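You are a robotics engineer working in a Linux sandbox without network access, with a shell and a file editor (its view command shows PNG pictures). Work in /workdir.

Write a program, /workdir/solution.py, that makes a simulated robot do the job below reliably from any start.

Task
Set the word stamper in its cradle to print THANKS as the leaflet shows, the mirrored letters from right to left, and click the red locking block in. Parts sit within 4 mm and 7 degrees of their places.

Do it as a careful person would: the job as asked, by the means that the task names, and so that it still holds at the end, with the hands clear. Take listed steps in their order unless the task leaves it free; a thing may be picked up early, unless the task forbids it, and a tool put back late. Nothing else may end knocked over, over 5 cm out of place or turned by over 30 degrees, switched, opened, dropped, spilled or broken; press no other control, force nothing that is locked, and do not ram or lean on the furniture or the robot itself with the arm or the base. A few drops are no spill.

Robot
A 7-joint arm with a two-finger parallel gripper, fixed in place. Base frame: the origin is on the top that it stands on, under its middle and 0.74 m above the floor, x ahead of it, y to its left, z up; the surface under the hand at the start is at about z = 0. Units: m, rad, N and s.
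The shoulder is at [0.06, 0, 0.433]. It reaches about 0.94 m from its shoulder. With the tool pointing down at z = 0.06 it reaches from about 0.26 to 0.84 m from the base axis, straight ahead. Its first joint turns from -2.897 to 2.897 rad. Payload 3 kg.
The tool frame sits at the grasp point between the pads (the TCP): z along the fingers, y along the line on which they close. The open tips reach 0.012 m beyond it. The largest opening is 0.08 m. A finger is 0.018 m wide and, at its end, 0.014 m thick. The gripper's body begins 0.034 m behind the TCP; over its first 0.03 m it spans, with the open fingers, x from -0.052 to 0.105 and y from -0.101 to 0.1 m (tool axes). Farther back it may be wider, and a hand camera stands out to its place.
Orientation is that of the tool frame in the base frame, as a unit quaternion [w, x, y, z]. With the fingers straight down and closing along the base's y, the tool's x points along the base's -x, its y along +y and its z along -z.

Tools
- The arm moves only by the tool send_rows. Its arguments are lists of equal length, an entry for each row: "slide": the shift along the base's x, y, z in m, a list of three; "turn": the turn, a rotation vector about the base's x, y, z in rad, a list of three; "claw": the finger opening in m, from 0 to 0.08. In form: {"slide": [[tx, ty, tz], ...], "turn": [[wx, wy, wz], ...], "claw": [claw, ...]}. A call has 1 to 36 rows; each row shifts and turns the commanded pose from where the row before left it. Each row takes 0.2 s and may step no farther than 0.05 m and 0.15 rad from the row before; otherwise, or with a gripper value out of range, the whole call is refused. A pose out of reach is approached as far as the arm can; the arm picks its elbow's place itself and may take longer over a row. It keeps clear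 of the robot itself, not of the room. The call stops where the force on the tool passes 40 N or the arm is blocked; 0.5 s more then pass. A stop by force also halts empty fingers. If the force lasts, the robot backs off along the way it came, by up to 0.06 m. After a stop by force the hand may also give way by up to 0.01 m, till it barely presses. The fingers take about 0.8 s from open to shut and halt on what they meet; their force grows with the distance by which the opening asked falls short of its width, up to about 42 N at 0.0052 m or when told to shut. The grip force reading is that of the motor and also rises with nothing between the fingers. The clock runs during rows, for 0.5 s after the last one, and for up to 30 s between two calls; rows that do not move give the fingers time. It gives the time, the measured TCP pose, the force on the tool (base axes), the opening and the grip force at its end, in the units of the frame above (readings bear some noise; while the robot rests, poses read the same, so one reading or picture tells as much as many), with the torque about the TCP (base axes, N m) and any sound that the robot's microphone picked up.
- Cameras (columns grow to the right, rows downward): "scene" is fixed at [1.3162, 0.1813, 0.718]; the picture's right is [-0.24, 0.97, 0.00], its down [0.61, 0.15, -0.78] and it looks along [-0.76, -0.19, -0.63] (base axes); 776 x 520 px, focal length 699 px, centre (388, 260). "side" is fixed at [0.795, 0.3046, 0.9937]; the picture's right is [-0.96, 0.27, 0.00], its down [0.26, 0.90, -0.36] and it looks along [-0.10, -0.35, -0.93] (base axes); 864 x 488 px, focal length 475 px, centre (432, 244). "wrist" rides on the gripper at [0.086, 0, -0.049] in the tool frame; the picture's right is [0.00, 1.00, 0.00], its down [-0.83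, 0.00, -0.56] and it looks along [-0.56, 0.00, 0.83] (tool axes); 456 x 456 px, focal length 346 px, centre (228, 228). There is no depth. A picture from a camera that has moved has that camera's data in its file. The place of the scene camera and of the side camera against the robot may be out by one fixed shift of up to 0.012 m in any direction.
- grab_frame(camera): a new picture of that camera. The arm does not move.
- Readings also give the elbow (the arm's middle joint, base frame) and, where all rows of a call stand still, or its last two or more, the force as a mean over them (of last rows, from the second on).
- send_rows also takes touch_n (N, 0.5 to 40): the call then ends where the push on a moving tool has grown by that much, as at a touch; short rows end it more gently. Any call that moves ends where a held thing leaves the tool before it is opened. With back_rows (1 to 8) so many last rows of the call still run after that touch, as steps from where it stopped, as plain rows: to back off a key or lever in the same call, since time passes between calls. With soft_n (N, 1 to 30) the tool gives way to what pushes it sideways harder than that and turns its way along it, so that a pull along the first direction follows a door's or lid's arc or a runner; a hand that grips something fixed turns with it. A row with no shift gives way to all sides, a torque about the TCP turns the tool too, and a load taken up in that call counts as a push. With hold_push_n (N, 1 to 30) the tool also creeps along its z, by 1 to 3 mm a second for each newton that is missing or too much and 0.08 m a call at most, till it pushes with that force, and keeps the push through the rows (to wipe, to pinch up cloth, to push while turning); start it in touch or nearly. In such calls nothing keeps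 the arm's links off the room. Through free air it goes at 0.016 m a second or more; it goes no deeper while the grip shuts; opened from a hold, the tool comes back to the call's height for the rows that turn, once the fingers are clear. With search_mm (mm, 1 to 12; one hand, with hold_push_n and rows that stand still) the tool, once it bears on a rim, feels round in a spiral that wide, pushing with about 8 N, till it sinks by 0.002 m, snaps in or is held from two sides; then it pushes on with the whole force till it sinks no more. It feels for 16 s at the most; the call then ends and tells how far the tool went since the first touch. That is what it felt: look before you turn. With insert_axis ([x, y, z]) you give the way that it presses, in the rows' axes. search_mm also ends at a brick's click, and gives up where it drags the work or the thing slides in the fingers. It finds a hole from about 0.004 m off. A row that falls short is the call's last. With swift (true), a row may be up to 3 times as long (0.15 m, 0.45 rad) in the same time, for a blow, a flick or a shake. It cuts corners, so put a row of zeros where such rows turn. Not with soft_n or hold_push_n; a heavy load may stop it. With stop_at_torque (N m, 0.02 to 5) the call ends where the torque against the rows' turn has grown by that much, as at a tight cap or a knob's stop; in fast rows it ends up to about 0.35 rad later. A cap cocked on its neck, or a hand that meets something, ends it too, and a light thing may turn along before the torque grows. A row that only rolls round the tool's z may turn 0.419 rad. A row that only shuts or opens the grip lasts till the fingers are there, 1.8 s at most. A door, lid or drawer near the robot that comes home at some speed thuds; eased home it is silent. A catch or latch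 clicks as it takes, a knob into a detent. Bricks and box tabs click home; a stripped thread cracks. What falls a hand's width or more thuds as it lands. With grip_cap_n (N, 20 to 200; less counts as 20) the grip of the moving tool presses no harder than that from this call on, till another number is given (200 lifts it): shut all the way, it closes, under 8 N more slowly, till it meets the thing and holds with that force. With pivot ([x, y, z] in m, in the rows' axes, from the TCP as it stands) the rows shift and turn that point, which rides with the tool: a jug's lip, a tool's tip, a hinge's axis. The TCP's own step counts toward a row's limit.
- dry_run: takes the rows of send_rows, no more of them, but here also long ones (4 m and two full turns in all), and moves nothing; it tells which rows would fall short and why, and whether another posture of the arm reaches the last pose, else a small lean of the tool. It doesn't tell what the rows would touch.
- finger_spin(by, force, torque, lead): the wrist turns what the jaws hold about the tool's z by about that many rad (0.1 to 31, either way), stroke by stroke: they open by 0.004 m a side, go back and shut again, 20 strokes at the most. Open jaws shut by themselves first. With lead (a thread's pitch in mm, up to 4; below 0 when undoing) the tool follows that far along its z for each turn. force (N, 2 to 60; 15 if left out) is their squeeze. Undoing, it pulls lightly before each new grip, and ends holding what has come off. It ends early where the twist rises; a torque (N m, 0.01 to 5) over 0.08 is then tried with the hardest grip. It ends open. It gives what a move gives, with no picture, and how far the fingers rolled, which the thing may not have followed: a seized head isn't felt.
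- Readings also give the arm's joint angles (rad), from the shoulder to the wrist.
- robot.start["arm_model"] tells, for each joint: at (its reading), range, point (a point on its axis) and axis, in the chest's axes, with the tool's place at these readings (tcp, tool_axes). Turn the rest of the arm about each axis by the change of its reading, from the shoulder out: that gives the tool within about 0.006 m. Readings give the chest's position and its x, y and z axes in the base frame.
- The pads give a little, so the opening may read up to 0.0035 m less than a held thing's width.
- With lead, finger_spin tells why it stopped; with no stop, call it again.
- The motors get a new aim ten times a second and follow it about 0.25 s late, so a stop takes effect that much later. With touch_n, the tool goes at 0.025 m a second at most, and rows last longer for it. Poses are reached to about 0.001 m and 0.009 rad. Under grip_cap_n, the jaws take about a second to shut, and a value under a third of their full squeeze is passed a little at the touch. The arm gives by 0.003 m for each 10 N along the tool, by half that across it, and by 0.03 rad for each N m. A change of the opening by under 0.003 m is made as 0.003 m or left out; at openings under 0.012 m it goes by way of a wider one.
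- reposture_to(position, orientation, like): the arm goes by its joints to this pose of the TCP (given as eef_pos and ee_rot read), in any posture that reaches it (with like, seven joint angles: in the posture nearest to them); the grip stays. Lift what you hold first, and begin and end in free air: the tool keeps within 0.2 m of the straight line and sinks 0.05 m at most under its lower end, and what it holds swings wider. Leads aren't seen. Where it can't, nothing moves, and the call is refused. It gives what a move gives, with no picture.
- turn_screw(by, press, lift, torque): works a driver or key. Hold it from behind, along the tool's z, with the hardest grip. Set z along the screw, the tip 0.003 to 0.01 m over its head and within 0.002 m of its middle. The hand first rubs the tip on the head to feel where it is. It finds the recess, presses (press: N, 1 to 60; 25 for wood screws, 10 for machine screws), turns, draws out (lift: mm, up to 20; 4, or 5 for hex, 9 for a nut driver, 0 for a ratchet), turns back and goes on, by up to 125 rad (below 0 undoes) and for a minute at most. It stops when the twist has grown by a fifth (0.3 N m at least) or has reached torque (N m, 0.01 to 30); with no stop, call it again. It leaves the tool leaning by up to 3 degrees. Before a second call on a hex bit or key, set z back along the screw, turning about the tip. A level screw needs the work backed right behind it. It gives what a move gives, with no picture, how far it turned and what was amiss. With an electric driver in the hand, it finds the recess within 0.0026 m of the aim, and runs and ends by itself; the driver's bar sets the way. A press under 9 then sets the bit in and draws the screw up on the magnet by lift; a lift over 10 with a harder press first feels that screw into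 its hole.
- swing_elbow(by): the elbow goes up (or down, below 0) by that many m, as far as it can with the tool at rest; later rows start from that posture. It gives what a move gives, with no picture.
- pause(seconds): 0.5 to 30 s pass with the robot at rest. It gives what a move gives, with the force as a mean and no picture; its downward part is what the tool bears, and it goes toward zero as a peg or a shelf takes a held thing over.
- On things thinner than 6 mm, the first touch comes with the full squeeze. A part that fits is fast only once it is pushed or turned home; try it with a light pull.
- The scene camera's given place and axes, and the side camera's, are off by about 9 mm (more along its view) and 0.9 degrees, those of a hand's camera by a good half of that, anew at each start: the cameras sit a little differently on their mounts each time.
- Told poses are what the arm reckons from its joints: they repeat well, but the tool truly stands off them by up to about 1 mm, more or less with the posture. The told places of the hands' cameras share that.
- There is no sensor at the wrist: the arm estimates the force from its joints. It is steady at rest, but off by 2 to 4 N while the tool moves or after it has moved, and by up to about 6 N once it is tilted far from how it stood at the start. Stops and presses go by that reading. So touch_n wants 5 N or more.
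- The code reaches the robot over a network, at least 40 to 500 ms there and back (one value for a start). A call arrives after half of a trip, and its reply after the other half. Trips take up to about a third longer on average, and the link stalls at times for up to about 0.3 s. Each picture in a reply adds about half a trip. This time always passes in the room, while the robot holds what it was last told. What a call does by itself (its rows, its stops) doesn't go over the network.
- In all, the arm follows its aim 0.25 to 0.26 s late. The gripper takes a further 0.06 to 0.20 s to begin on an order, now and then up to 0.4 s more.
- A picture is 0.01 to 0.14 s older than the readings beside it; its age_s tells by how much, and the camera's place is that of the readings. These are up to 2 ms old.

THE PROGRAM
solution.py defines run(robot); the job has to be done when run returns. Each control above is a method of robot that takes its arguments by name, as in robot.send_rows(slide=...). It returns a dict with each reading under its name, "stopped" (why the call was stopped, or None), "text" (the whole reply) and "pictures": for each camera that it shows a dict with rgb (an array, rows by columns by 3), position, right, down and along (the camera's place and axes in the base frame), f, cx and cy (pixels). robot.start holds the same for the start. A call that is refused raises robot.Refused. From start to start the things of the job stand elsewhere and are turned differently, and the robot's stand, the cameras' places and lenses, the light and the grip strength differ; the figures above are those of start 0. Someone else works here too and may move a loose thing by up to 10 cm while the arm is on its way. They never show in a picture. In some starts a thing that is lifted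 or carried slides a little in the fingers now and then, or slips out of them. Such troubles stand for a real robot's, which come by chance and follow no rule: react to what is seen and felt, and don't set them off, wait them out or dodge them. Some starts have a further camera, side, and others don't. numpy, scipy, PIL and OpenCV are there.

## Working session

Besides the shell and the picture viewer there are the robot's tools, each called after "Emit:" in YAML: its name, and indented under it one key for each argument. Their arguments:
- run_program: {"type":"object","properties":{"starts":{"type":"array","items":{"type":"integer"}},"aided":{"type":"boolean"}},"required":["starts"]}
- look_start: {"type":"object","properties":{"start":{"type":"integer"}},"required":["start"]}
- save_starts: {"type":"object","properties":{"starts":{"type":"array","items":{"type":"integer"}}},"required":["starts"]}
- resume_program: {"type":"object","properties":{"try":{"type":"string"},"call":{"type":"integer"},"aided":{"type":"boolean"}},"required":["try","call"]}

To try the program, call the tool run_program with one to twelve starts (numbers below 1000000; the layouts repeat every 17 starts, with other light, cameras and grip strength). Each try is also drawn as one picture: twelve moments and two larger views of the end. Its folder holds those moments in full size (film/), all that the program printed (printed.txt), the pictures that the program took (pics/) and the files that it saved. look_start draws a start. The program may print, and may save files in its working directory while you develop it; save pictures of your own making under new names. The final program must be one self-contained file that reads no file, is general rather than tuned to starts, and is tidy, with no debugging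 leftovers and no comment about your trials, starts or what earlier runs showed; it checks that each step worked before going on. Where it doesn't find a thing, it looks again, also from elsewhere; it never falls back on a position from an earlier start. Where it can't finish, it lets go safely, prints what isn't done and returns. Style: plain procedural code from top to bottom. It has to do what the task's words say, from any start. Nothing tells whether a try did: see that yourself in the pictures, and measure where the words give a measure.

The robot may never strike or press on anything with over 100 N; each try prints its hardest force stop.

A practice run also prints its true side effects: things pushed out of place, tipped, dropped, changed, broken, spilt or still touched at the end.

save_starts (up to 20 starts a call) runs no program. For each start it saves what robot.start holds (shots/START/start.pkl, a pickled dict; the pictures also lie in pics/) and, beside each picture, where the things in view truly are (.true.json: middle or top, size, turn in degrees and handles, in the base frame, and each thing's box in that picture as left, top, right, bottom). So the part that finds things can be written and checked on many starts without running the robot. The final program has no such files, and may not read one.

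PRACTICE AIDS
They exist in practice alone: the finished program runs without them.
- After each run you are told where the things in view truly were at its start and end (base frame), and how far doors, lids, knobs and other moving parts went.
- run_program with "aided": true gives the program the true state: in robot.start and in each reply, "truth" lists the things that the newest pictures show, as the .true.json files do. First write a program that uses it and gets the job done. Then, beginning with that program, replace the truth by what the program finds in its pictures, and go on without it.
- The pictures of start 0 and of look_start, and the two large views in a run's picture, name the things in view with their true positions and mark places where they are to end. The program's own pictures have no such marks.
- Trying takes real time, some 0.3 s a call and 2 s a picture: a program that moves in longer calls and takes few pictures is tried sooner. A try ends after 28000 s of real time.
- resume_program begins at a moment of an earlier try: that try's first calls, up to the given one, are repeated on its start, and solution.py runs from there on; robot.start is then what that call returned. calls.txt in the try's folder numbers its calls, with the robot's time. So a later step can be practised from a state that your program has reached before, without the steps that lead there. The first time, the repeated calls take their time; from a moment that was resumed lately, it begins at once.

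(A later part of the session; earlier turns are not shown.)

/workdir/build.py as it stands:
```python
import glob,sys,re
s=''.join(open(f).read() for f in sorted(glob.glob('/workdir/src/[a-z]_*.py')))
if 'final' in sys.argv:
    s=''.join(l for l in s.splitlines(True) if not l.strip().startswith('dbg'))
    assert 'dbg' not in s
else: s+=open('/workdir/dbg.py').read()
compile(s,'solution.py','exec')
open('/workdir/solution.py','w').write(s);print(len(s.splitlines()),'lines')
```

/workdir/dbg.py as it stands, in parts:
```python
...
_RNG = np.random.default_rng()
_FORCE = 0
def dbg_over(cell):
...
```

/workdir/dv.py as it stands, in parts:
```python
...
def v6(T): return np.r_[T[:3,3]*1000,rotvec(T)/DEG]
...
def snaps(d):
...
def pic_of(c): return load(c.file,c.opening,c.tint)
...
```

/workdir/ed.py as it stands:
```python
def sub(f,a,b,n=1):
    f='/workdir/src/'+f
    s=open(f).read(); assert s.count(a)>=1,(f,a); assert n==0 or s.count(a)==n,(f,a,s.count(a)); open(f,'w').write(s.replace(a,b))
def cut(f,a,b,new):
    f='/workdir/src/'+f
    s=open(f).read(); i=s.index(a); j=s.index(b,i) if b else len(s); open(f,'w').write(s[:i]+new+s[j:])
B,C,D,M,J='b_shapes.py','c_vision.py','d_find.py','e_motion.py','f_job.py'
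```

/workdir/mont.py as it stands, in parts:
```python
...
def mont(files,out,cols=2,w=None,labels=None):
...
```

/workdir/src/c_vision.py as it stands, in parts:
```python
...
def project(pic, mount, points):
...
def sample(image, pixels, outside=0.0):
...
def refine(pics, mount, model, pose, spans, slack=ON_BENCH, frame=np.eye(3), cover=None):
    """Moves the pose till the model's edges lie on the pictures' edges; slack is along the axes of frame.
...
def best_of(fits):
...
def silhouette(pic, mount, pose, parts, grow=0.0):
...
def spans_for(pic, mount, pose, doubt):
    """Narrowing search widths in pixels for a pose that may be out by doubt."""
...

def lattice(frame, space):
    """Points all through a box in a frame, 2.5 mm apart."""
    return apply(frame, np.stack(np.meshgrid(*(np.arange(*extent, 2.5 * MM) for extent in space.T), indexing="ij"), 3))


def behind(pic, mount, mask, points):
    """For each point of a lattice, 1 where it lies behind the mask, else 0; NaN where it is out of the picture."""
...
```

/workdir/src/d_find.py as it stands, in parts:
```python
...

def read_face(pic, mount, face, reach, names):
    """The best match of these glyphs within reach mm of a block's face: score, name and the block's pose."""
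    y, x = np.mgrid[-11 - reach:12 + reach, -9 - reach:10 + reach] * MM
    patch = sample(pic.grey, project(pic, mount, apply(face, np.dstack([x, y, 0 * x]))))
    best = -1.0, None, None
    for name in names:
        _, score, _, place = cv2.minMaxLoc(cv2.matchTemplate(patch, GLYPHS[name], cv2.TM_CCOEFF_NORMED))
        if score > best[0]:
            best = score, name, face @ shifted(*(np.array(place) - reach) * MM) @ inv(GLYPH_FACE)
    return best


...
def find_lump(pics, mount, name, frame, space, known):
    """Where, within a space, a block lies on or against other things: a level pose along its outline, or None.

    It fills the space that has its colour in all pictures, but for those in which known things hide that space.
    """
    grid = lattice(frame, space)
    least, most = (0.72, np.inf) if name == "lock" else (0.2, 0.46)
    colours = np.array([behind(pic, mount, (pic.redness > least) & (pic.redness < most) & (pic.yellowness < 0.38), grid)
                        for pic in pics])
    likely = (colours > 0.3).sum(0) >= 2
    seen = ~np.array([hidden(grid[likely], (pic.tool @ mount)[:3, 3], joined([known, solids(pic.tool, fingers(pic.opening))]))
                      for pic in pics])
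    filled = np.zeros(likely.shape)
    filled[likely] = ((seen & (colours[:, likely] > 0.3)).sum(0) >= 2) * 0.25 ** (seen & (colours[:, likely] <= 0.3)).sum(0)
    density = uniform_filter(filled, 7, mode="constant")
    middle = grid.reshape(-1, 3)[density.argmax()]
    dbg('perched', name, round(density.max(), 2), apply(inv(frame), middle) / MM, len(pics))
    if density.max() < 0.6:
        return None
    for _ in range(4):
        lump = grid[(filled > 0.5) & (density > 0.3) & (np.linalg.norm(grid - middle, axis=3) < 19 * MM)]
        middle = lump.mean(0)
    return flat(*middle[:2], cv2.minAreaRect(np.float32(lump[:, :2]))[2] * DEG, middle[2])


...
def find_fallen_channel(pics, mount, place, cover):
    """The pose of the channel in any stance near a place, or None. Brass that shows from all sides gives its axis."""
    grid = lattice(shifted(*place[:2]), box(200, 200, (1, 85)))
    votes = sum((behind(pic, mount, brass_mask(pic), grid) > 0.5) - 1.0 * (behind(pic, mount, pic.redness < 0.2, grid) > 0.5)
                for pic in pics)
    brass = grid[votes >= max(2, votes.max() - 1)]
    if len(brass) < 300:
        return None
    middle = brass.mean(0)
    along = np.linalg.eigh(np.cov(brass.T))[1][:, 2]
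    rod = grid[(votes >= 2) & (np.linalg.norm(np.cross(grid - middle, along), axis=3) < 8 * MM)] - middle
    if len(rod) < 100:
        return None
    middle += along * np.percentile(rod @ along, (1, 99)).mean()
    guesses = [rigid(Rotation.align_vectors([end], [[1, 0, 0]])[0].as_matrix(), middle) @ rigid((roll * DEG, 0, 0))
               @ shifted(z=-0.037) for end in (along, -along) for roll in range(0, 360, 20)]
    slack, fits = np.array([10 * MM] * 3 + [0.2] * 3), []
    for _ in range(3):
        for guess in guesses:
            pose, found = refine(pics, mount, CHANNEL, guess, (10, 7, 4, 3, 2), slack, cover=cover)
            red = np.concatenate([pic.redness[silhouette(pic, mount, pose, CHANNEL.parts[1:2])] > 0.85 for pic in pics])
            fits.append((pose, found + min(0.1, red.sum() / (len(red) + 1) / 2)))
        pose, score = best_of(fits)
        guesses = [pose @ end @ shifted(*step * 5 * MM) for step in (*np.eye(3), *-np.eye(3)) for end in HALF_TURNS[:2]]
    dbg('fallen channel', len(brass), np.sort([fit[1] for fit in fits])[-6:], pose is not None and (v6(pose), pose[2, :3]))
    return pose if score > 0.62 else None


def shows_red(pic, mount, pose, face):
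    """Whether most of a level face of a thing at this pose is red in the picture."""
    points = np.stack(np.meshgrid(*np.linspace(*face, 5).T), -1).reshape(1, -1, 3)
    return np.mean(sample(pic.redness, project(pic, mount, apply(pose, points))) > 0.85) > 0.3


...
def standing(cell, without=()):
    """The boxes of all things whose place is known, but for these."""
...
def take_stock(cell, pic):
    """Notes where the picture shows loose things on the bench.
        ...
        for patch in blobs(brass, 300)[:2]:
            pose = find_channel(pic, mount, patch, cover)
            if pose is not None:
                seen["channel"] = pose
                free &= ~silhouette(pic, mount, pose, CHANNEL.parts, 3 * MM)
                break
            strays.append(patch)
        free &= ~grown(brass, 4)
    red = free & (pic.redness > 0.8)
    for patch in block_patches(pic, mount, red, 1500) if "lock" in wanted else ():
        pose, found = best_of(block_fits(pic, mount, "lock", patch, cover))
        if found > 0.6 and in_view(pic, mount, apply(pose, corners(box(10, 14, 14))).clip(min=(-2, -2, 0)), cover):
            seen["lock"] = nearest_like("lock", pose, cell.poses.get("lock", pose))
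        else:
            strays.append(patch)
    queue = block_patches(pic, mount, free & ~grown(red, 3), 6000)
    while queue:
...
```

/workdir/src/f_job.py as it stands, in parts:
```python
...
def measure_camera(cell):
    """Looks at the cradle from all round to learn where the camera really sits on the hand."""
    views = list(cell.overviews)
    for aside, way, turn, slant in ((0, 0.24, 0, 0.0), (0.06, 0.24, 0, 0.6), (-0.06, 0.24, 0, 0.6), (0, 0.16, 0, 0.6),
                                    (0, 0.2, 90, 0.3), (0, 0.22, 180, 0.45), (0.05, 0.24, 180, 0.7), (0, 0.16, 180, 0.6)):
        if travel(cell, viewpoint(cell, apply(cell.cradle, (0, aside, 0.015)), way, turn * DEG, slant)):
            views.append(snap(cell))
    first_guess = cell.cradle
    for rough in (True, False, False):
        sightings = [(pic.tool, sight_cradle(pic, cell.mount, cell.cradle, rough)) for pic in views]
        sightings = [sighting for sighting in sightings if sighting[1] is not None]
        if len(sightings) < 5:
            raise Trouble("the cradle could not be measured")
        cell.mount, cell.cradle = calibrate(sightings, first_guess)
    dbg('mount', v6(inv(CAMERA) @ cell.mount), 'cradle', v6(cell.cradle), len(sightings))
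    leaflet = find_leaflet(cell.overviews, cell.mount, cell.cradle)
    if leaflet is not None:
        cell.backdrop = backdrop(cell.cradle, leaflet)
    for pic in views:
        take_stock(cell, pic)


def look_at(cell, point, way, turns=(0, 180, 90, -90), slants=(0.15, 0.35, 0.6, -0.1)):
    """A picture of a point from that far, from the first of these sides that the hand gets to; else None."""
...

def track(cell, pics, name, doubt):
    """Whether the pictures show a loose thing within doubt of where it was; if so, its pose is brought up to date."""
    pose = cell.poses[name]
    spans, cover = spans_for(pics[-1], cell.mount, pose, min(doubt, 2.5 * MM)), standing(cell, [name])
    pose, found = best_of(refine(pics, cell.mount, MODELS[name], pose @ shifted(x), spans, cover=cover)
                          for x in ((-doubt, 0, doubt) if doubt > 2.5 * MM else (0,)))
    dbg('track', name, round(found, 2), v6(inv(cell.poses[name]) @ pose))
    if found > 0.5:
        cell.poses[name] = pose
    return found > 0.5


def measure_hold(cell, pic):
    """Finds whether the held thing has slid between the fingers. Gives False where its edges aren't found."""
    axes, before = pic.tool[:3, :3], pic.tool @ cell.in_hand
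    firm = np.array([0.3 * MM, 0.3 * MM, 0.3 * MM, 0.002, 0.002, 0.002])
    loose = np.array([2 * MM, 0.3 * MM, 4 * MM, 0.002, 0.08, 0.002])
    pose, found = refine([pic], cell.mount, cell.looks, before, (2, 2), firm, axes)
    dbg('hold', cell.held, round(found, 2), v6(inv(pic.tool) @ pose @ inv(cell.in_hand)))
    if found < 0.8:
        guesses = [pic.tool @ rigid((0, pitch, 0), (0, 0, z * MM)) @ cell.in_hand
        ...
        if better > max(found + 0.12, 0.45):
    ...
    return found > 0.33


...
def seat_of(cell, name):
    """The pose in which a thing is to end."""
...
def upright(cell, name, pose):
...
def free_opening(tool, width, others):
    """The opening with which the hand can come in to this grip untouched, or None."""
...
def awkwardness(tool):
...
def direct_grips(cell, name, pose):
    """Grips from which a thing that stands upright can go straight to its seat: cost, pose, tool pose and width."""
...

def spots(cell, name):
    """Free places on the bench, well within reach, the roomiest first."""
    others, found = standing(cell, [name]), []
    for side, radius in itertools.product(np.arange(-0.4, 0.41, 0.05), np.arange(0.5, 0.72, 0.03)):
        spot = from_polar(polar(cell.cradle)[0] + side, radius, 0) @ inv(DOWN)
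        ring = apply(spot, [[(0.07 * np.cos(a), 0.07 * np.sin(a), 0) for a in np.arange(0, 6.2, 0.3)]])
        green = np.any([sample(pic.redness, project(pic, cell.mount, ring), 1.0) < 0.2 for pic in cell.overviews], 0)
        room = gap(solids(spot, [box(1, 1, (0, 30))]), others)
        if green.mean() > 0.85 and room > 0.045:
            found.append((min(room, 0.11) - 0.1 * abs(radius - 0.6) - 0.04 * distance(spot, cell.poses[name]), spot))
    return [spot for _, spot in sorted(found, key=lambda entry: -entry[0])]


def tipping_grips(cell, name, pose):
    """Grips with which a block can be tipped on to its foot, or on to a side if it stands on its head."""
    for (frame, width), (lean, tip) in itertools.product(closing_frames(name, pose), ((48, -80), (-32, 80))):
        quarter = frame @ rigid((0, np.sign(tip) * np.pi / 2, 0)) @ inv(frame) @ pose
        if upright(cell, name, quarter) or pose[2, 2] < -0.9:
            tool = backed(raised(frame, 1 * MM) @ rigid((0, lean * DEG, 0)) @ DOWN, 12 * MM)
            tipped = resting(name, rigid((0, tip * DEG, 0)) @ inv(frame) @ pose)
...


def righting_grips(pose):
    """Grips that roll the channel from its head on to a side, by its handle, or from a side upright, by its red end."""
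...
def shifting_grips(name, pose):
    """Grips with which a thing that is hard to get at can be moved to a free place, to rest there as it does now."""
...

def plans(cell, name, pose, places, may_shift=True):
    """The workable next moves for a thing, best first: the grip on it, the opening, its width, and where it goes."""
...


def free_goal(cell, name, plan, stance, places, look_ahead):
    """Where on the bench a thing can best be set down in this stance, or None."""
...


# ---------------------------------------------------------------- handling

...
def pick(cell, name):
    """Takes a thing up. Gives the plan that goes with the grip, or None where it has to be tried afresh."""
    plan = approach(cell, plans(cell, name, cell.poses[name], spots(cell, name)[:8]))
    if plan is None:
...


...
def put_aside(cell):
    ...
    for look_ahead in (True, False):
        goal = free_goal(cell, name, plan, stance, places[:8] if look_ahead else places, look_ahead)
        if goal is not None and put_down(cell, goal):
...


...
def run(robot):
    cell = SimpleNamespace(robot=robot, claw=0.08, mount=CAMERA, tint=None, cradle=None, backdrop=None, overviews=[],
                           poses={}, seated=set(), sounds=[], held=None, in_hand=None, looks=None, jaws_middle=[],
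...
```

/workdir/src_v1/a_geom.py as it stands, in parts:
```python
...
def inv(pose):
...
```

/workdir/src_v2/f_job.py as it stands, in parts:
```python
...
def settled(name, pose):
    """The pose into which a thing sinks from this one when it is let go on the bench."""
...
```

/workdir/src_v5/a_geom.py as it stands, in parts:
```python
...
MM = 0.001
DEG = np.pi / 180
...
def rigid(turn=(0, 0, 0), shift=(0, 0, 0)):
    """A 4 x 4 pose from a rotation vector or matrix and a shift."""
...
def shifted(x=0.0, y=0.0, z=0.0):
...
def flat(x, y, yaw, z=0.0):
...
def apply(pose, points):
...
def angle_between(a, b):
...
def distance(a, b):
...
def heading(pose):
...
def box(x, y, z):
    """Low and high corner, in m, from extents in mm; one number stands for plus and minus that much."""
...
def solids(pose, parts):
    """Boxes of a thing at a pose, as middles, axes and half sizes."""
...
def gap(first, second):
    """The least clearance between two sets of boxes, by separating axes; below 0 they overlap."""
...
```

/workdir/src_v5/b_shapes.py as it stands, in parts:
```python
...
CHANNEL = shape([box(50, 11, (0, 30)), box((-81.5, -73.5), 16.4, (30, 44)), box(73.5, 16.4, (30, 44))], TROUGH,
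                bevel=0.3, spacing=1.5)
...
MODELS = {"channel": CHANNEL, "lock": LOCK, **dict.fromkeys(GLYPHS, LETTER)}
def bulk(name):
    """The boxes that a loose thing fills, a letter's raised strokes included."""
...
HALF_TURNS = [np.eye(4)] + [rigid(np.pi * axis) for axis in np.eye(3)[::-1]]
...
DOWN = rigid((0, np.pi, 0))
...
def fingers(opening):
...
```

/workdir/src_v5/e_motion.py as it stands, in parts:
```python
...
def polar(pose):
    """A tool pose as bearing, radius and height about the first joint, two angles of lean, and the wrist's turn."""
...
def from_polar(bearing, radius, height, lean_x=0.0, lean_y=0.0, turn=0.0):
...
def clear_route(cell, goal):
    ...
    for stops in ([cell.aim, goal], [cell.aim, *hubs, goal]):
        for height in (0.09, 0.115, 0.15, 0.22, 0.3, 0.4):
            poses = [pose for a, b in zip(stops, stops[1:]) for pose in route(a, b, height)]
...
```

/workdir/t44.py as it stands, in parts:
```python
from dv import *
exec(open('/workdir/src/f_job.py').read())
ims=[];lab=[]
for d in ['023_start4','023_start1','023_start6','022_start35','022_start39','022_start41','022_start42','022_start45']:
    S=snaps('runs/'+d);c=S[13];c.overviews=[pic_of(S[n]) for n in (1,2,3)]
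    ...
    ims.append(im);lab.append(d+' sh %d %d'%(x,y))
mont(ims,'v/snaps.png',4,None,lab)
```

```bash
cd /workdir && cp -r src src_v6 && cat > e4.py <<'E'
from ed import *
sub(C,'def lattice(','''def red_mask(pic):
    return (pic.redness > 0.6) & (pic.redness - pic.yellowness > 0.76)


def wood_mask(pic):
    """The pale wood of the letters."""
    return (pic.redness > 0.2) & (pic.redness < 0.46) & (pic.yellowness < 0.38)


def lattice(''')
sub(C,'def wood_mask(pic):\n    """The pale wood of the letters."""\n','def letter_mask(pic):\n')
sub(D,'''    least, most = (0.72, np.inf) if name == "lock" else (0.2, 0.46)
    colours = np.array([behind(pic, mount, (pic.redness > least) & (pic.redness < most) & (pic.yellowness < 0.38), grid)
                        for pic in pics])
''','''    colours = np.array([behind(pic, mount, red_mask(pic) if name == "lock" else letter_mask(pic), grid) for pic in pics])
''')
sub(D,'pic.redness[silhouette(pic, mount, pose, CHANNEL.parts[1:2])] > 0.85 for','red_mask(pic)[silhouette(pic, mount, pose, CHANNEL.parts[1:2])] for')
sub(D,'np.mean(sample(pic.redness, project(pic, mount, apply(pose, points))) > 0.85) > 0.3','sample(np.float32(red_mask(pic)), project(pic, mount, apply(pose, points))).mean() > 0.3')
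sub(D,'red = free & (pic.redness > 0.8)','red = free & red_mask(pic)')
sub(D,'def read_face(','''def find_front(pics, mount, cradle):
    """A frame on the bench's front edge, which runs along the cradle; its y points into the bench."""
    y, x = np.mgrid[-0.1:-0.6:-0.01, -0.2:0.2:0.01]
    ground = apply(cradle, np.dstack([x, y, 0 * x]))
    green = np.any([sample(pic.redness, project(pic, mount, ground), 1.0) < 0.2 for pic in pics], 0)
    return cradle @ shifted(y=y[green.mean(1) > 0.2, 0].min(initial=-0.1))


def read_face(''')
sub(J,'''    for pic in views:
        take_stock(cell, pic)


def look_at''','''    cell.front = find_front(views, cell.mount, cell.cradle)
    dbg('front', v6(inv(cell.cradle) @ cell.front))
    for pic in views:
        take_stock(cell, pic)


def look_at''')
sub(J,'backdrop=None, overviews','backdrop=None, front=None, overviews')
cut(J,'def track(','def measure_hold','''def track(cell, pics, name, doubt):
    """Whether the pictures show a loose thing within doubt of where it was. A clear fit brings its pose up to date."""
    before = cell.poses[name]
    spans, cover = spans_for(pics[-1], cell.mount, before, min(doubt, 2.5 * MM)), standing(cell, [name])
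    pose, found = best_of(refine(pics, cell.mount, MODELS[name], before @ shifted(x), spans, cover=cover)
                          for x in ((-doubt, 0, doubt) if doubt > 2.5 * MM else (0,)))
    dbg('track', name, round(found, 2), v6(inv(cell.poses[name]) @ pose))
    if found > 0.5:
        cell.poses[name] = pose
    return found > 0.5 or found > 0.35 and distance(pose, before) < 3.5 * MM


''')
cut(J,'def spots(','def tipping_grips','''def spots(cell, name):
    """Free places on the bench, well within reach; first those with room round them that are far from its edge."""
    others, found = standing(cell, [name]), []
    for side, radius in itertools.product(np.arange(-0.45, 0.46, 0.03), np.arange(0.47, 0.72, 0.02)):
        spot = from_polar(polar(cell.cradle)[0] + side, radius, 0) @ inv(DOWN)
        ring = apply(spot, [[(0.05 * np.cos(a), 0.05 * np.sin(a), 0) for a in np.arange(0, 6.2, 0.3)]])
        green = np.any([sample(pic.redness, project(pic, cell.mount, ring), 1.0) < 0.2 for pic in cell.overviews], 0)
        room, inland = gap(solids(spot, [box(1, 1, (0, 30))]), others), (inv(cell.front) @ spot)[1, 3]
        if green.mean() > 0.7 and room > 0.045 and inland > 0.08:
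            detour = 0.1 * abs(radius - 0.6) + 0.04 * distance(spot, cell.poses[name])
            found.append((min(room, 0.1) + 1.2 * min(inland, 0.21) - detour, spot))
    places = []
    for _, spot in sorted(found, key=lambda entry: -entry[0]):
        if all(distance(spot, other) > 0.03 for other in places):
            places.append(spot)
    return places[:20]


''')
cut(J,'def plans(','# ---------------------------------------------------------------- handling','''def plans(cell, name, pose, places, first_move=True):
    """The workable next moves for a thing, best first: the grip on it, the opening, its width, and where it goes.

    A first move is best where another can follow it at once, and it may merely shift the thing.
    """
    others, rest = standing(cell, [name]), settled(name, pose)
    if distance(pose, rest) > 3 * MM or angle_between(pose, rest) > 6 * DEG:
        onward = []
    elif upright(cell, name, pose):
        onward = list(direct_grips(cell, name, pose))
    else:
        onward = list(righting_grips(pose) if name == "channel" else tipping_grips(cell, name, pose))
    rounds = [(onward, True), (onward, False), (shifting_grips(name, pose), True)] if first_move else [(onward, False)]
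    for grips, look_ahead in rounds:
        for cost, start, tool, width, stance in sorted(grips, key=lambda option: option[0]):
            opening = free_opening(tool, width, others) if cost < np.inf else None
            if opening is None:
                continue
            plan = SimpleNamespace(pose=start, grip=inv(start) @ tool, opening=opening, width=width, goal=None,
                                   shifts=grips is not onward)
            if stance is not None:
                plan.goal = free_goal(cell, name, plan, stance, places, look_ahead)
            if stance is None or plan.goal is not None:
                yield plan


def free_goal(cell, name, plan, stance, places, look_ahead):
    """Where on the bench a thing can best be set down in this stance, or None."""
    others = standing(cell, [name])
    goals = [spot @ flat(0, 0, turn * np.pi / 2) @ stance for spot in places for turn in range(4)]
    costs = [awkwardness(goal @ plan.grip) + 0.02 * rank for rank, goal in enumerate(goals)]
    for k in np.argsort(costs):
        if (costs[k] < np.inf and free_opening(goals[k] @ plan.grip, plan.width + 2 * MM, others)
                and gap(solids(goals[k], bulk(name)), others) > 8 * MM
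                and (not look_ahead or any(plans(cell, name, goals[k], places, False)))):
            return goals[k]
    return None


''')
sub(J,'spots(cell, name)[:8]))','spots(cell, name)))')
sub(J,'stance, places[:8] if look_ahead else places, look_ahead)','stance, places, look_ahead)')
sub(M,'for height in (0.09, 0.115, 0.15, 0.22, 0.3, 0.4):','for height in (0.065, 0.09, 0.115, 0.15, 0.22, 0.3, 0.4)[cell.held in (None, "channel"):]:')
E
python e4.py && cat > t46.py <<'E'
import sys,glob
from dv import *
old='old' in sys.argv
exec(open('/workdir/%s/f_job.py'%('src_v6' if old else 'src')).read())
def dbg(*a): pass
done=set();tot=0;worst=[]
for d in sorted(glob.glob('runs/01[4-9]*')+glob.glob('runs/02*'),reverse=True):
    k=int(d.split('start')[1])%17
    if k in done: continue
    try: S=snaps(d)
    except Exception: continue
    ns=[n for n in S if len(S[n].seated)==7 and S[n].held is None and 'lock' in S[n].poses]
    if not ns: continue
    done.add(k)
    c=S[ns[0]];c.overviews=[pic_of(S[n]) for n in (1,2,3)];c.lock_tried=False;c.rough=None
    c.front=find_front([pic_of(S[n]) for n in range(1,12)],c.mount,c.cradle)
    out='';t0=time.time()
    def inl(p):
        v=(inv(c.cradle)@p)[:2,3]/MM; worst.append(v[1]+300); return '(%d,%d)'%tuple(v)
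    for phase in (0,1):
        for _ in range(8):
            pl=next(plans(c,'lock',c.poses['lock'],spots(c,'lock')[:8] if old else spots(c,'lock')),None)
            tot+=1
            if pl is None: out+=' NONE';break
            if pl.goal is None: out+=' !';break
            out+=' '+('s' if pl.shifts else 't')+inl(pl.goal); c.poses['lock']=settled('lock',pl.goal)
        if phase==0 and pl is not None:
            plan=SimpleNamespace(grip=pl.grip,width=.023);tool=seat_of(c,'lock')@pl.grip;pose=seat_of(c,'lock')
            stance=settled('lock',inv(flat(*pose[:2,3],heading(tool)))@pose)
            P=spots(c,'lock')
            c.lock_tried=False
            if 'flip' in sys.argv: c.lock_tried=True; plan.grip=HALF_TURNS[3]@plan.grip; stance=stance@HALF_TURNS[3]
            g=free_goal(c,'lock',plan,stance,P[:8] if old else P,True)
            if g is None: g=free_goal(c,'lock',plan,stance,P,False); out+=' nola'
            c.poses['lock']=g if 'flip' in sys.argv else g@HALF_TURNS[3];c.lock_tried=True;out+=' | a'+inl(g)
    print(k,'edge %d'%((inv(c.cradle)@c.front)[1,3]/MM),out,'%.1fs'%(time.time()-t0),flush=True)
print(tot,np.percentile(worst,(0,10,25,50)))
E
python t46.py old; python t46.py
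```

```text
6 edge -300  s(1,-148) t(1,-148) ! | a(1,-148) t(1,-148) s(1,-148) t(1,-148) ! 1.1s
4 edge -300  s(8,-147) t(8,-147) ! | a(8,-147) t(8,-147) s(8,-147) t(8,-147) ! 1.0s
1 edge -300  s(-70,-167) t(-70,-167) ! | a(-70,-167) t(-70,-167) s(-70,-167) t(-70,-167) ! 1.1s
16 edge -290  s(-38,-169) t(-38,-169) ! | a(-38,-169) t(-38,-169) s(-38,-169) t(-38,-169) ! 1.1s
11 edge -290  s(-96,-158) t(-96,-158) ! | a(-96,-158) t(-96,-158) s(-96,-158) t(-96,-158) ! 1.0s
8 edge -290  s(-46,-168) t(-46,-168) ! | a(-46,-168) t(-46,-168) s(-46,-168) t(-46,-168) ! 1.0s
7 edge -290  s(-31,-171) t(-31,-171) ! | a(-31,-171) t(-31,-171) s(-31,-171) t(-31,-171) ! 1.4s
5 edge -300  s(26,-148) t(26,-148) ! | a(26,-148) t(26,-148) s(26,-148) t(26,-148) ! 1.1s
13 edge -300  s(8,-147) t(8,-147) ! | a(8,-147) t(8,-147) s(8,-147) t(8,-147) ! 1.1s
10 edge -290  s(-28,-172) t(-28,-172) ! | a(-28,-172) t(-28,-172) s(-28,-172) t(-28,-172) ! 1.1s
9 edge -290  s(56,-149) t(56,-149) ! | a(56,-149) t(56,-149) s(56,-149) t(56,-149) ! 1.5s
2 edge -290  s(-43,-153) t(-43,-153) ! | a(-43,-153) t(-43,-153) s(-43,-153) t(-43,-153) ! 1.2s
3 edge -300  s(-13,-148) t(-13,-148) ! | a(-13,-148) t(-13,-148) s(-13,-148) t(-13,-148) ! 1.1s
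14 edge -300  s(10,-153) t(10,-153) ! | a(10,-153) t(10,-153) s(10,-153) t(10,-153) ! 1.0s
12 edge -300  s(9,-147) t(9,-147) ! | a(9,-147) t(9,-147) s(9,-147) t(9,-147) ! 1.0s
0 edge -300  t(-8,-153) ! | a(-8,-153) t(-8,-153) s(-8,-153) t(-8,-153) ! 0.7s
111 [127.91 128.27 131.61 146.84]
6 edge -300  s(45,134) t(167,113) ! | a(45,134) t(167,113) s(-80,141) t(167,113) ! 3.2s
4 edge -300  s(4,127) t(147,114) ! | a(4,127) t(-19,-89) s(4,127) t(147,114) ! 3.0s
1 edge -300  s(-181,-64) t(33,133) ! | a(33,133) t(-181,-64) s(-181,-64) t(33,133) ! 3.0s
16 edge -290  s(19,121) t(-154,-49) ! | a(19,121) t(-154,-49) s(154,118) t(-154,-49) ! 3.2s
11 edge -290  s(-198,-66) t(-198,-66) ! | a(-198,-66) t(-198,-66) t(-198,-66) ! 3.3s
8 edge -290  s(-145,90) t(-170,-77) ! | a(-170,-77) t(-151,70) s(-170,-77) t(-151,70) ! 3.3s
7 edge -290  s(16,145) t(103,135) ! | a(16,145) t(103,135) s(16,145) t(103,135) ! 2.9s
5 edge -300  s(149,118) t(19,-90) ! | a(44,119) t(19,-90) s(149,118) t(19,-90) s(149,118) ! 3.8s
13 edge -300  s(152,127) t(170,166) ! | a(170,166) t(170,166) s(170,166) t(170,166) ! 3.4s
10 edge -290  s(-151,-79) t(-136,46) s(-75,115) ! | a(-12,113) s(-151,-79) t(-136,46) s(-151,-79) t(-136,46) ! 4.4s
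9 edge -290  s(158,-30) t(168,-73) ! | a(168,-73) t(168,-73) t(168,-73) ! 2.5s
2 edge -290  s(-146,-84) t(-150,43) s(-143,106) ! | a(-41,109) s(-146,-84) t(-150,43) s(-151,22) t(-151,-20) ! 4.7s
3 edge -300  s(-44,136) t(34,125) ! | a(-44,136) t(14,128) s(-84,141) t(14,128) ! 2.8s
14 edge -300  s(149,-94) t(149,-94) ! | a(24,106) s(149,-94) t(149,-94) t(149,-94) ! 3.9s
12 edge -300  s(110,128) t(-18,-89) ! | a(24,121) s(110,128) t(170,166) s(152,127) t(170,166) ! 4.3s
0 edge -300  t(136,126) ! | a(55,131) t(136,126) s(55,131) t(136,126) ! 2.7s
115 [205.61 214.62 233.75 413.95]
```

```bash
cd /workdir && cat > e5.py <<'E'
from ed import *
sub(J,'any(plans(cell, name, goals[k], places, False))','any(plans(cell, name, settled(name, goals[k]), places, False))')
sub(J,'''        room, inland = gap(solids(spot, [box(1, 1, (0, 30))]), others), (inv(cell.front) @ spot)[1, 3]
''','''        post = solids(spot, [box(1, 1, (0, 30))])
        room, inland = gap(post, others), (inv(cell.front) @ spot)[1, 3]
''')
sub(J,'''0.04 * distance(spot, cell.poses[name])
            found.append((min(room, 0.1) + 1.2 * min(inland, 0.21) - detour, spot))''','''0.12 * distance(spot, cell.poses[name])
            merit = 0.7 * min(room, 0.1) + 1.2 * min(inland, 0.2) + 0.5 * min(gap(post, cell.backdrop), 0.16)
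            found.append((merit - detour, spot))''')
sub(J,'far from its edge','far from its edges')
E
python e5.py; python t46.py
```

```text
6 edge -300  s(20,125) t(107,126) ! | a(125,117) t(119,-104) t(119,-104) ! 2.1s
4 edge -300  s(-78,-94) t(-118,-96) ! | a(-118,-96) t(-118,-96) t(-118,-96) ! 1.9s
1 edge -300  s(-181,-64) t(-159,-103) ! | a(-181,-84) t(-181,-84) t(-181,-84) ! 1.9s
16 edge -290  s(19,121) t(-154,-49) ! | a(-154,-49) t(-138,-92) t(-138,-92) ! 2.3s
11 edge -290  s(-177,-47) t(-179,-87) ! | a(-179,-87) t(-179,-87) t(-179,-87) ! 1.8s
8 edge -290  s(-169,-56) t(-170,-98) ! | a(-170,-77) t(-170,-119) t(-130,-98) ! 2.0s
7 edge -290  s(-53,136) t(154,104) ! | a(120,125) t(154,104) s(120,125) t(154,104) ! 3.3s
5 edge -300  s(151,57) t(168,111) ! | a(168,111) t(140,-96) t(120,-98) ! 2.1s
13 edge -300  s(183,190) t(183,190) ! | a(183,190) t(183,190) t(183,190) ! 2.0s
10 edge -290  s(-150,-58) t(-131,-121) ! | a(-151,-79) t(-131,-121) t(-131,-121) ! 2.0s
9 edge -290  s(164,-59) t(164,-59) ! | a(153,-93) t(172,-87) t(172,-87) ! 1.8s
2 edge -290  s(-146,-84) t(-121,-122) ! | a(-146,-84) t(-121,-122) t(-121,-122) ! 1.9s
3 edge -300  s(-149,67) t(-163,-38) ! | a(-163,-38) t(-147,-122) t(-147,-122) ! 2.1s
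14 edge -300  s(149,-94) t(149,-94) ! | a(149,-94) t(149,-94) t(149,-94) ! 2.4s
12 edge -300  s(-77,-94) t(-117,-97) ! | a(-117,-97) t(-117,-97) t(-117,-97) ! 2.2s
0 edge -300  t(-70,-100) ! | a(-70,-100) t(-110,-106) t(-110,-106) ! 1.6s
96 [177.09 179.86 202.55 212.67]
```

```bash
cd /workdir && cat > t47.py <<'E'
from dv import *
exec(open('/workdir/src/f_job.py').read())
ims=[];lab=[]
for d in ['019_start30','023_start6','022_start41','022_start39','022_start42','022_start45']:
    S=snaps('runs/'+d);ns=[n for n in S if len(S[n].seated)==7 and S[n].held is None and 'lock' in S[n].poses];c=S[ns[0]];c.overviews=[pic_of(S[n]) for n in (1,2,3)]
    c.front=find_front([pic_of(S[n]) for n in range(1,12)],c.mount,c.cradle)
    Y,X=np.mgrid[400:-500:-2,-450:450:2]*MM
    P=apply(c.cradle,np.dstack([X,Y,0*X]))
    im=np.zeros(X.shape+(3,),np.float32)
    for p in c.overviews[::-1]:
        px=project(p,c.mount,P);v=sample(np.float32(p.rgb[:,:,::-1]),px,-1.0);ok=(v[...,0]>=0)&~(sample(np.float32(silhouette(p,c.mount,p.tool,fingers(.08),3*MM)),px)>0);im[ok]=v[ok]
    im=np.uint8(im.clip(0,255))
    for k,s in enumerate(spots(c,'lock')):
        x,y=(inv(c.cradle)@s)[:2,3]/MM;cv2.putText(im,str(k),(int((x+450)/2)-4,int((400-y)/2)+4),0,.35,(0,0,255) if k<4 else (255,0,255),1)
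    ims.append(cv2.resize(im,(560,560)));lab.append(d)
mont(ims,'v/snaps.png',3,None,lab)
E
python t47.py
```

```text
(no output)
```

View /workdir/v/snaps.png

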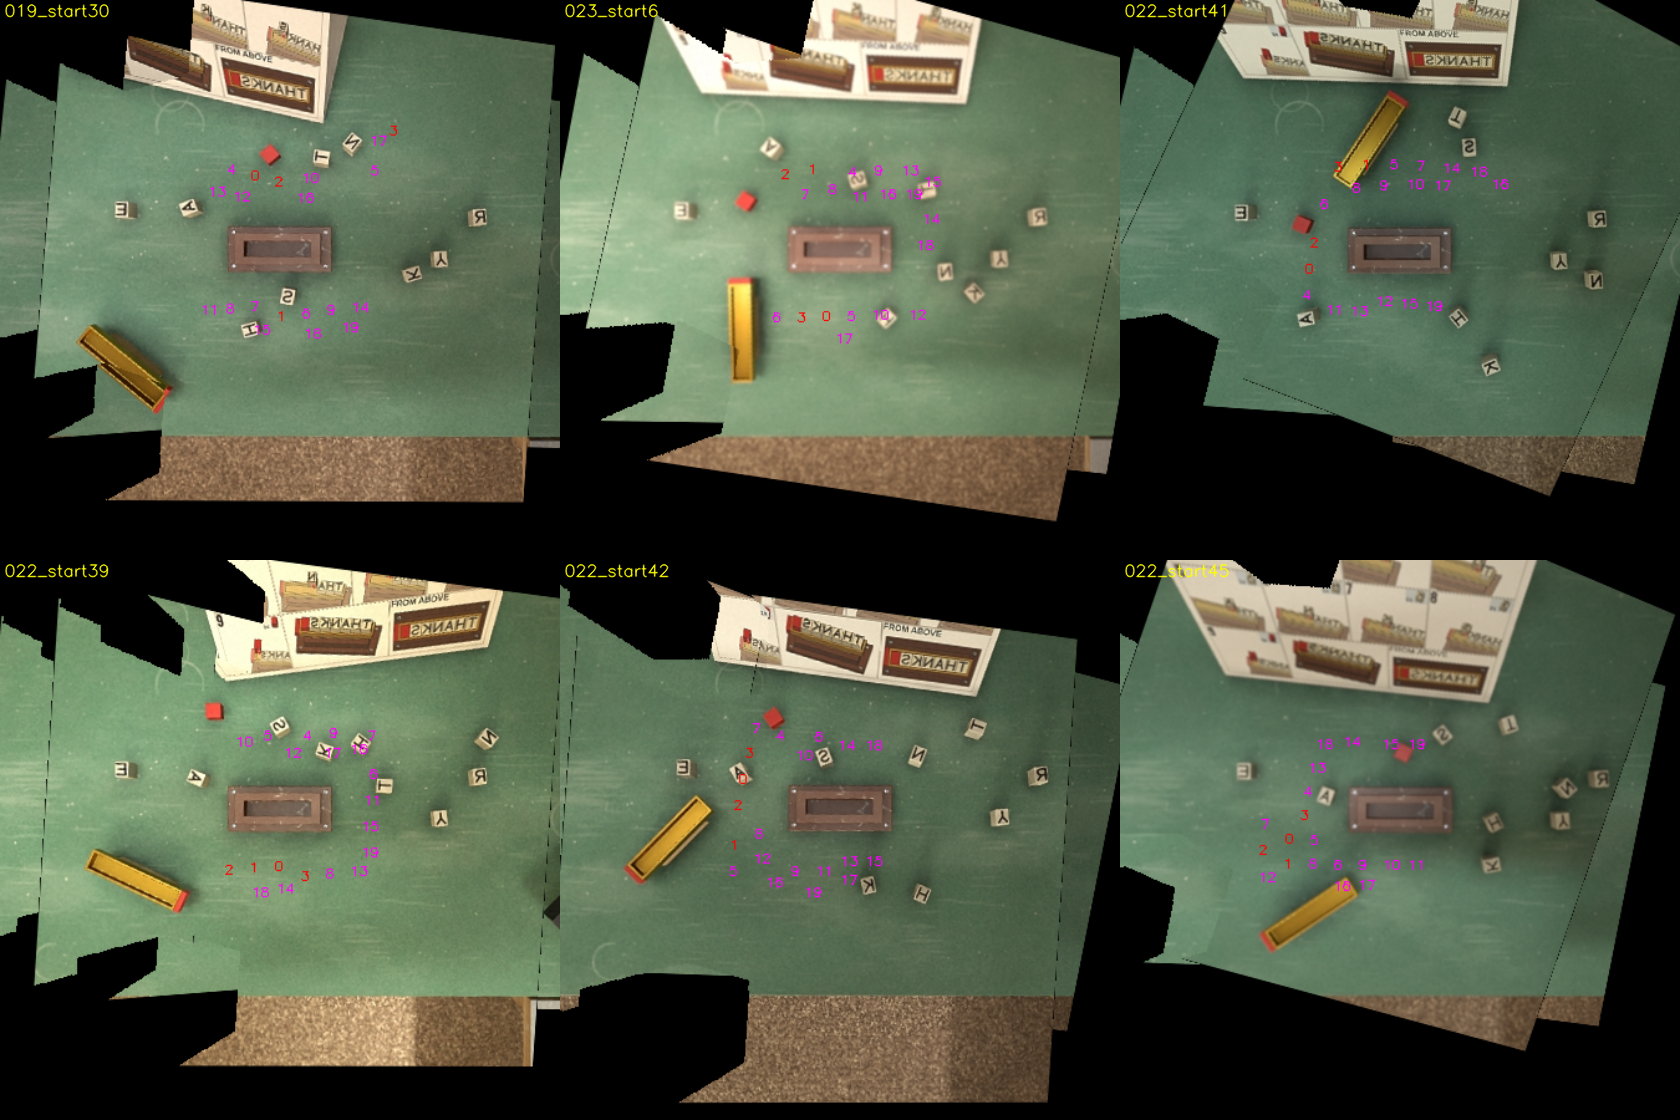

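```bash
cd /workdir && cat > e6.py <<'E'
from ed import *
sub(J,'distance(spot, other) > 0.03 for other in places','distance(spot, other) > 0.02 + 0.001 * len(places) for other in places')
sub(J,'return places[:20]','return places')
E
python e6.py; cat > t48.py <<'E'
import sys,glob
from dv import *
old='old' in sys.argv
exec(open('/workdir/%s/f_job.py'%('src_v6' if old else 'src')).read())
def dbg(*a): pass
done=set();tot=0;worst=[];none=0;rng=np.random.default_rng(1);T=[]
for d in sorted(glob.glob('runs/01[4-9]*')+glob.glob('runs/02*'),reverse=True):
    k=int(d.split('start')[1])%17
    if k in done: continue
    try: S=snaps(d)
    except Exception: continue
    if 13 not in S: continue
    done.add(k)
    c=S[13];c.overviews=[pic_of(S[n]) for n in (1,2,3)];c.lock_tried=False;c.rough=None;c.held=None
    c.front=find_front([pic_of(S[n]) for n in range(1,12)],c.mount,c.cradle)
    out='';P0=dict(c.poses)
    for name,roll in (('channel',None),('channel',(90,0,0)),('channel',(-90,0,0)),('channel',(180,0,0)),('T',None),('K',None),('T',(90,0,0)),('A',(0,90,0)),('K',(180,0,0))):
        c.poses=dict(P0)
        if name not in c.poses: continue
        while roll is not None:
            p=settled(name,c.cradle@flat(*rng.uniform(-.15,.15,2),rng.uniform(0,6.3))@rigid(np.array(roll)*DEG))
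            if gap(solids(p,bulk(name)),standing(c,[name]))>.02: c.poses[name]=p;break
        out+=' '+name[:2]+':'
        for _ in range(7):
            t0=time.time();P=spots(c,name)
            pl=next(plans(c,name,c.poses[name],P[:8] if old else P),None);T.append(time.time()-t0)
            tot+=1
            if pl is None: out+='NONE';none+=1;break
            if pl.goal is None: out+='!';break
            out+='s' if pl.shifts else 't'; c.poses[name]=settled(name,pl.goal);worst.append((inv(c.front)@pl.goal)[1,3]/MM)
    print(k,len(P),out,flush=True)
print(tot,none,np.percentile(worst,(0,10,25,50)),np.percentile(T,(50,90,100)))
E
python t48.py old > /tmp/o.txt & python t48.py > /tmp/n.txt; wait; cat /tmp/o.txt /tmp/n.txt
```

```text
Still running in the background as job /tmp/bash_jobs.1000/b954a18e5f33 (pid 7974).
```

```bash
cat /tmp/o.txt /tmp/n.txt; ps aux | grep t48 | head
```

```text
6 28  ch:! ch:st! ch:st! ch:tt! T:! K:s! T:st! A:st! K:tst!
4 39  ch:! ch:t! ch:st! ch:tt! T:s! K:! T:t! A:t! K:tst!
1 49  ch:! ch:st! ch:t! ch:tt! T:s! K:! T:st! A:t! K:tst!
16 33  ch:! ch:st! ch:t! ch:tt! T:! K:s! T:st! A:st! K:tst!
11 28  ch:! ch:st! ch:t! ch:tt! T:s! K:! T:st! A:t! K:stst!
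8 42  ch:! ch:st! ch:st! ch:tt! T:! K:NONE T:t! A:st! K:tstNONE
7 32  ch:! ch:st! ch:st! ch:tst! T:s! K:! T:st! A:t! K:tst!
5 39  ch:! ch:t! ch:t! ch:tt! T:NONE K:NONE T:tNONE A:stNONE K:ttNONE
12 34  ch:! ch:st! ch:t! ch:tt! T:! K:NONE T:st! A:st! K:tstNONE
3 43  ch:! ch:t! ch:t! ch:tt! T:! K:! T:st! A:t! K:tst!
6 25  ch:! ch:st! ch:st! ch:tt! T:! K:s! T:st! A:st! K:tt!
4 25  ch:! ch:t! ch:st! ch:tt! T:s! K:! T:t! A:t! K:tt!
1 29  ch:! ch:st! ch:t! ch:tt! T:s! K:! T:st! A:t! K:tt!
16 25  ch:! ch:st! ch:t! ch:tt! T:! K:s! T:st! A:st! K:tt!
11 23  ch:! ch:st! ch:t! ch:tt! T:s! K:! T:st! A:t! K:stt!
8 25  ch:! ch:st! ch:st! ch:tt! T:! K:NONE T:t! A:st! K:ttNONE
7 25  ch:! ch:st! ch:st! ch:tt! T:s! K:! T:st! A:t! K:tt!
agent     8004  0.0  0.0   4320  2688 ?        S    09:13   0:00 grep t48
```

```bash
cd /workdir && kill -- -$(cat /tmp/bash_jobs.1000/b954a18e5f33/pid); sed -i "s/^_FAKE = .*/_FAKE = {}/; s/^_FORCE = 0/_FORCE = 1/; s/> 330/> 450/" dbg.py && python build.py && python chk.py
```

```text
1849 lines
unused globals {'run', 'time', '_LOG'}
```

Emit:
run_program:
  starts: [4,11,9,13]
  aided: true

```text
start 4: the program ran to its end; ended at 3790 s after 2113 calls; force stops 0; side effects: none; picture: runs/024_start4/film.png
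truly, at the start (base frame, m): stamper channel middle [0.707, -0.194, 0.022], turned -169.0 degrees; letter t block middle [0.427, 0.023, 0.014], turned 3.0 degrees; letter h block middle [0.498, -0.122, 0.014], turned -71.0 degrees; letter a block middle [0.798, -0.1, 0.014], turned 160.0 degrees; letter n block middle [0.492, -0.21, 0.014], turned 36.0 degrees; letter k block middle [0.528, 0.089, 0.014], turned -114.0 degrees; letter s block middle [0.601, -0.161, 0.014], turned -1.0 degrees; locking block middle [0.772, -0.027, 0.008], turned -11.0 degrees; letter r block middle [0.34, -0.095, 0.014], turned -175.0 degrees; letter y block middle [0.4, -0.03, 0.014], turned 5.0 degrees; stamper leaflet middle [0.656, -0.37, 0.133], turned 178.0 degrees; stamper cradle middle [0.65, -0.045, 0.015], turned 180.0 degrees
truly, at the end (base frame, m): stamper channel middle [0.653, -0.044, 0.034], turned -180.0 degrees; letter t block middle [0.59, -0.045, 0.06], turned -180.0 degrees; letter h block middle [0.61, -0.045, 0.06], turned -180.0 degrees; letter a block middle [0.63, -0.044, 0.06], turned -180.0 degrees; letter n block middle [0.65, -0.044, 0.06], turned 0.0 degrees; letter k block middle [0.67, -0.044, 0.06], turned -180.0 degrees; letter s block middle [0.69, -0.044, 0.06], turned 1.0 degrees; locking block middle [0.754, 0.009, 0.008], turned 114.0 degrees; stamper cradle middle [0.65, -0.045, 0.015], turned -180.0 degrees; stamper leaflet middle [0.656, -0.37, 0.133], turned 178.0 degrees; letter e block middle [0.89, -0.105, 0.014], turned 180.0 degrees; letter y block middle [0.4, -0.03, 0.014], turned 5.0 degrees; letter r block middle [0.34, -0.095, 0.014], turned -175.0 degrees
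Not done, since debug limit. Not in place: locking block

start 11: the program ran to its end; ended at 1484 s after 943 calls; force stops 0; side effects: none; picture: runs/024_start11/film.png
truly, at the start (base frame, m): stamper channel middle [0.685, 0.058, 0.022], turned -147.0 degrees; letter t block middle [0.382, -0.228, 0.014], turned 18.0 degrees; letter h block middle [0.405, -0.077, 0.014], turned 27.0 degrees; letter a block middle [0.664, -0.118, 0.014], turned 159.0 degrees; letter n block middle [0.293, -0.131, 0.014], turned 43.0 degrees; letter k block middle [0.409, -0.012, 0.014], turned 101.0 degrees; letter s block middle [0.485, -0.212, 0.014], turned -141.0 degrees; locking block middle [0.545, -0.185, 0.008], turned -26.0 degrees; stamper leaflet middle [0.61, -0.383, 0.133], turned 174.0 degrees; stamper cradle middle [0.55, -0.095, 0.015], turned 180.0 degrees; letter y block middle [0.3, -0.08, 0.014], turned 5.0 degrees; letter r block middle [0.24, -0.145, 0.014], turned -175.0 degrees
truly, at the end (base frame, m): stamper channel middle [0.553, -0.095, 0.034], turned -179.0 degrees; letter t block middle [0.49, -0.096, 0.06], turned -179.0 degrees; letter h block middle [0.51, -0.095, 0.06], turned 1.0 degrees; letter a block middle [0.53, -0.095, 0.06], turned -179.0 degrees; letter n block middle [0.55, -0.095, 0.06], turned 1.0 degrees; letter k block middle [0.57, -0.094, 0.06], turned -179.0 degrees; letter s block middle [0.59, -0.094, 0.06], turned -179.0 degrees; locking block middle [0.61, -0.094, 0.058], turned 1.0 degrees; stamper cradle middle [0.549, -0.095, 0.015], turned -180.0 degrees; letter y block middle [0.3, -0.08, 0.014], turned 5.0 degrees; stamper leaflet middle [0.61, -0.383, 0.133], turned 174.0 degrees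; letter e block middle [0.79, -0.155, 0.014], turned 180.0 degrees; letter r block middle [0.24, -0.145, 0.014], turned -175.0 degrees
Done: the stamper is set to print THANKS and the locking block has clicked in.

start 9: the program ran to its end; ended at 1219 s after 708 calls; force stops 0; side effects: st a on the floor; picture: runs/024_start9/film.png
truly, at the start (base frame, m): stamper channel middle [0.798, 0.182, 0.022], turned -176.0 degrees; letter t block middle [0.461, -0.071, 0.014], turned 124.0 degrees; letter h block middle [0.6, 0.158, 0.014], turned 85.0 degrees; letter a block middle [0.821, 0.011, 0.014], turned 46.0 degrees; letter n block middle [0.402, -0.115, 0.014], turned -124.0 degrees; letter k block middle [0.502, 0.155, 0.014], turned 135.0 degrees; letter s block middle [0.555, -0.005, 0.014], turned -49.0 degrees; locking block middle [0.876, 0.015, 0.008], turned -124.0 degrees; letter r block middle [0.39, 0.005, 0.014], turned -175.0 degrees; stamper leaflet middle [0.727, -0.226, 0.133], turned 178.0 degrees; letter y block middle [0.45, 0.07, 0.014], turned 5.0 degrees
truly, at the end (base frame, m): stamper channel middle [0.703, 0.055, 0.034], turned -180.0 degrees; letter t block middle [0.64, 0.055, 0.06], turned -180.0 degrees; letter h block middle [0.66, 0.055, 0.06], turned 0.0 degrees; letter a block middle [0.477, 0.38, -0.728], turned 58.0 degrees; letter n block middle [0.402, -0.115, 0.014], turned -124.0 degrees; letter k block middle [0.502, 0.155, 0.014], turned 135.0 degrees; letter s block middle [0.555, -0.005, 0.014], turned -49.0 degrees; locking block middle [0.876, 0.015, 0.008], turned -124.0 degrees; stamper cradle middle [0.7, 0.055, 0.015], turned -180.0 degrees; letter e block middle [0.94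, -0.005, 0.014], turned 180.0 degrees; stamper leaflet middle [0.727, -0.226, 0.133], turned 178.0 degrees; letter y block middle [0.45, 0.07, 0.014], turned 5.0 degrees; letter r block middle [0.39, 0.005, 0.014], turned -175.0 degrees
Not done, since the letter A was not found. Not in place: letter A, letter N, letter K, letter S, locking block

start 13: the program ran to its end; ended at 3667 s after 1823 calls; force stops 0; side effects: none; picture: runs/024_start13/film.png
truly, at the start (base frame, m): stamper channel middle [0.876, 0.131, 0.022], turned -39.0 degrees; letter t block middle [0.583, -0.187, 0.014], turned -99.0 degrees; letter h block middle [0.692, 0.079, 0.014], turned 106.0 degrees; letter a block middle [0.788, -0.109, 0.014], turned -69.0 degrees; letter n block middle [0.536, -0.209, 0.014], turned -38.0 degrees; letter k block middle [0.443, -0.007, 0.014], turned 107.0 degrees; letter s block middle [0.635, 0.028, 0.014], turned -11.0 degrees; locking block middle [0.666, -0.194, 0.008], turned -50.0 degrees; stamper cradle middle [0.65, -0.045, 0.015], turned 180.0 degrees; letter y block middle [0.4, -0.03, 0.014], turned 5.0 degrees; letter r block middle [0.34, -0.095, 0.014], turned -175.0 degrees
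truly, at the end (base frame, m): stamper channel middle [0.653, -0.045, 0.034], turned 180.0 degrees; letter t block middle [0.59, -0.044, 0.06], turned 180.0 degrees; letter h block middle [0.61, -0.045, 0.06], turned 180.0 degrees; letter a block middle [0.63, -0.045, 0.06], turned 180.0 degrees; letter n block middle [0.65, -0.045, 0.06], turned 180.0 degrees; letter k block middle [0.67, -0.045, 0.06], turned 180.0 degrees; letter s block middle [0.69, -0.045, 0.06], turned 0.0 degrees; locking block middle [0.71, -0.045, 0.058], turned 180.0 degrees; stamper cradle middle [0.65, -0.045, 0.015], turned -180.0 degrees; letter y block middle [0.4, -0.03, 0.014], turned 5.0 degrees; letter e block middle [0.89, -0.105, 0.014], turned 180.0 degrees; letter r block middle [0.34, -0.095, 0.014], turned -175.0 degrees; stamper leaflet middle [0.766, -0.385, 0.133], turned 167.0 degrees
Done: the stamper is set to print THANKS and the locking block has clicked in.
```

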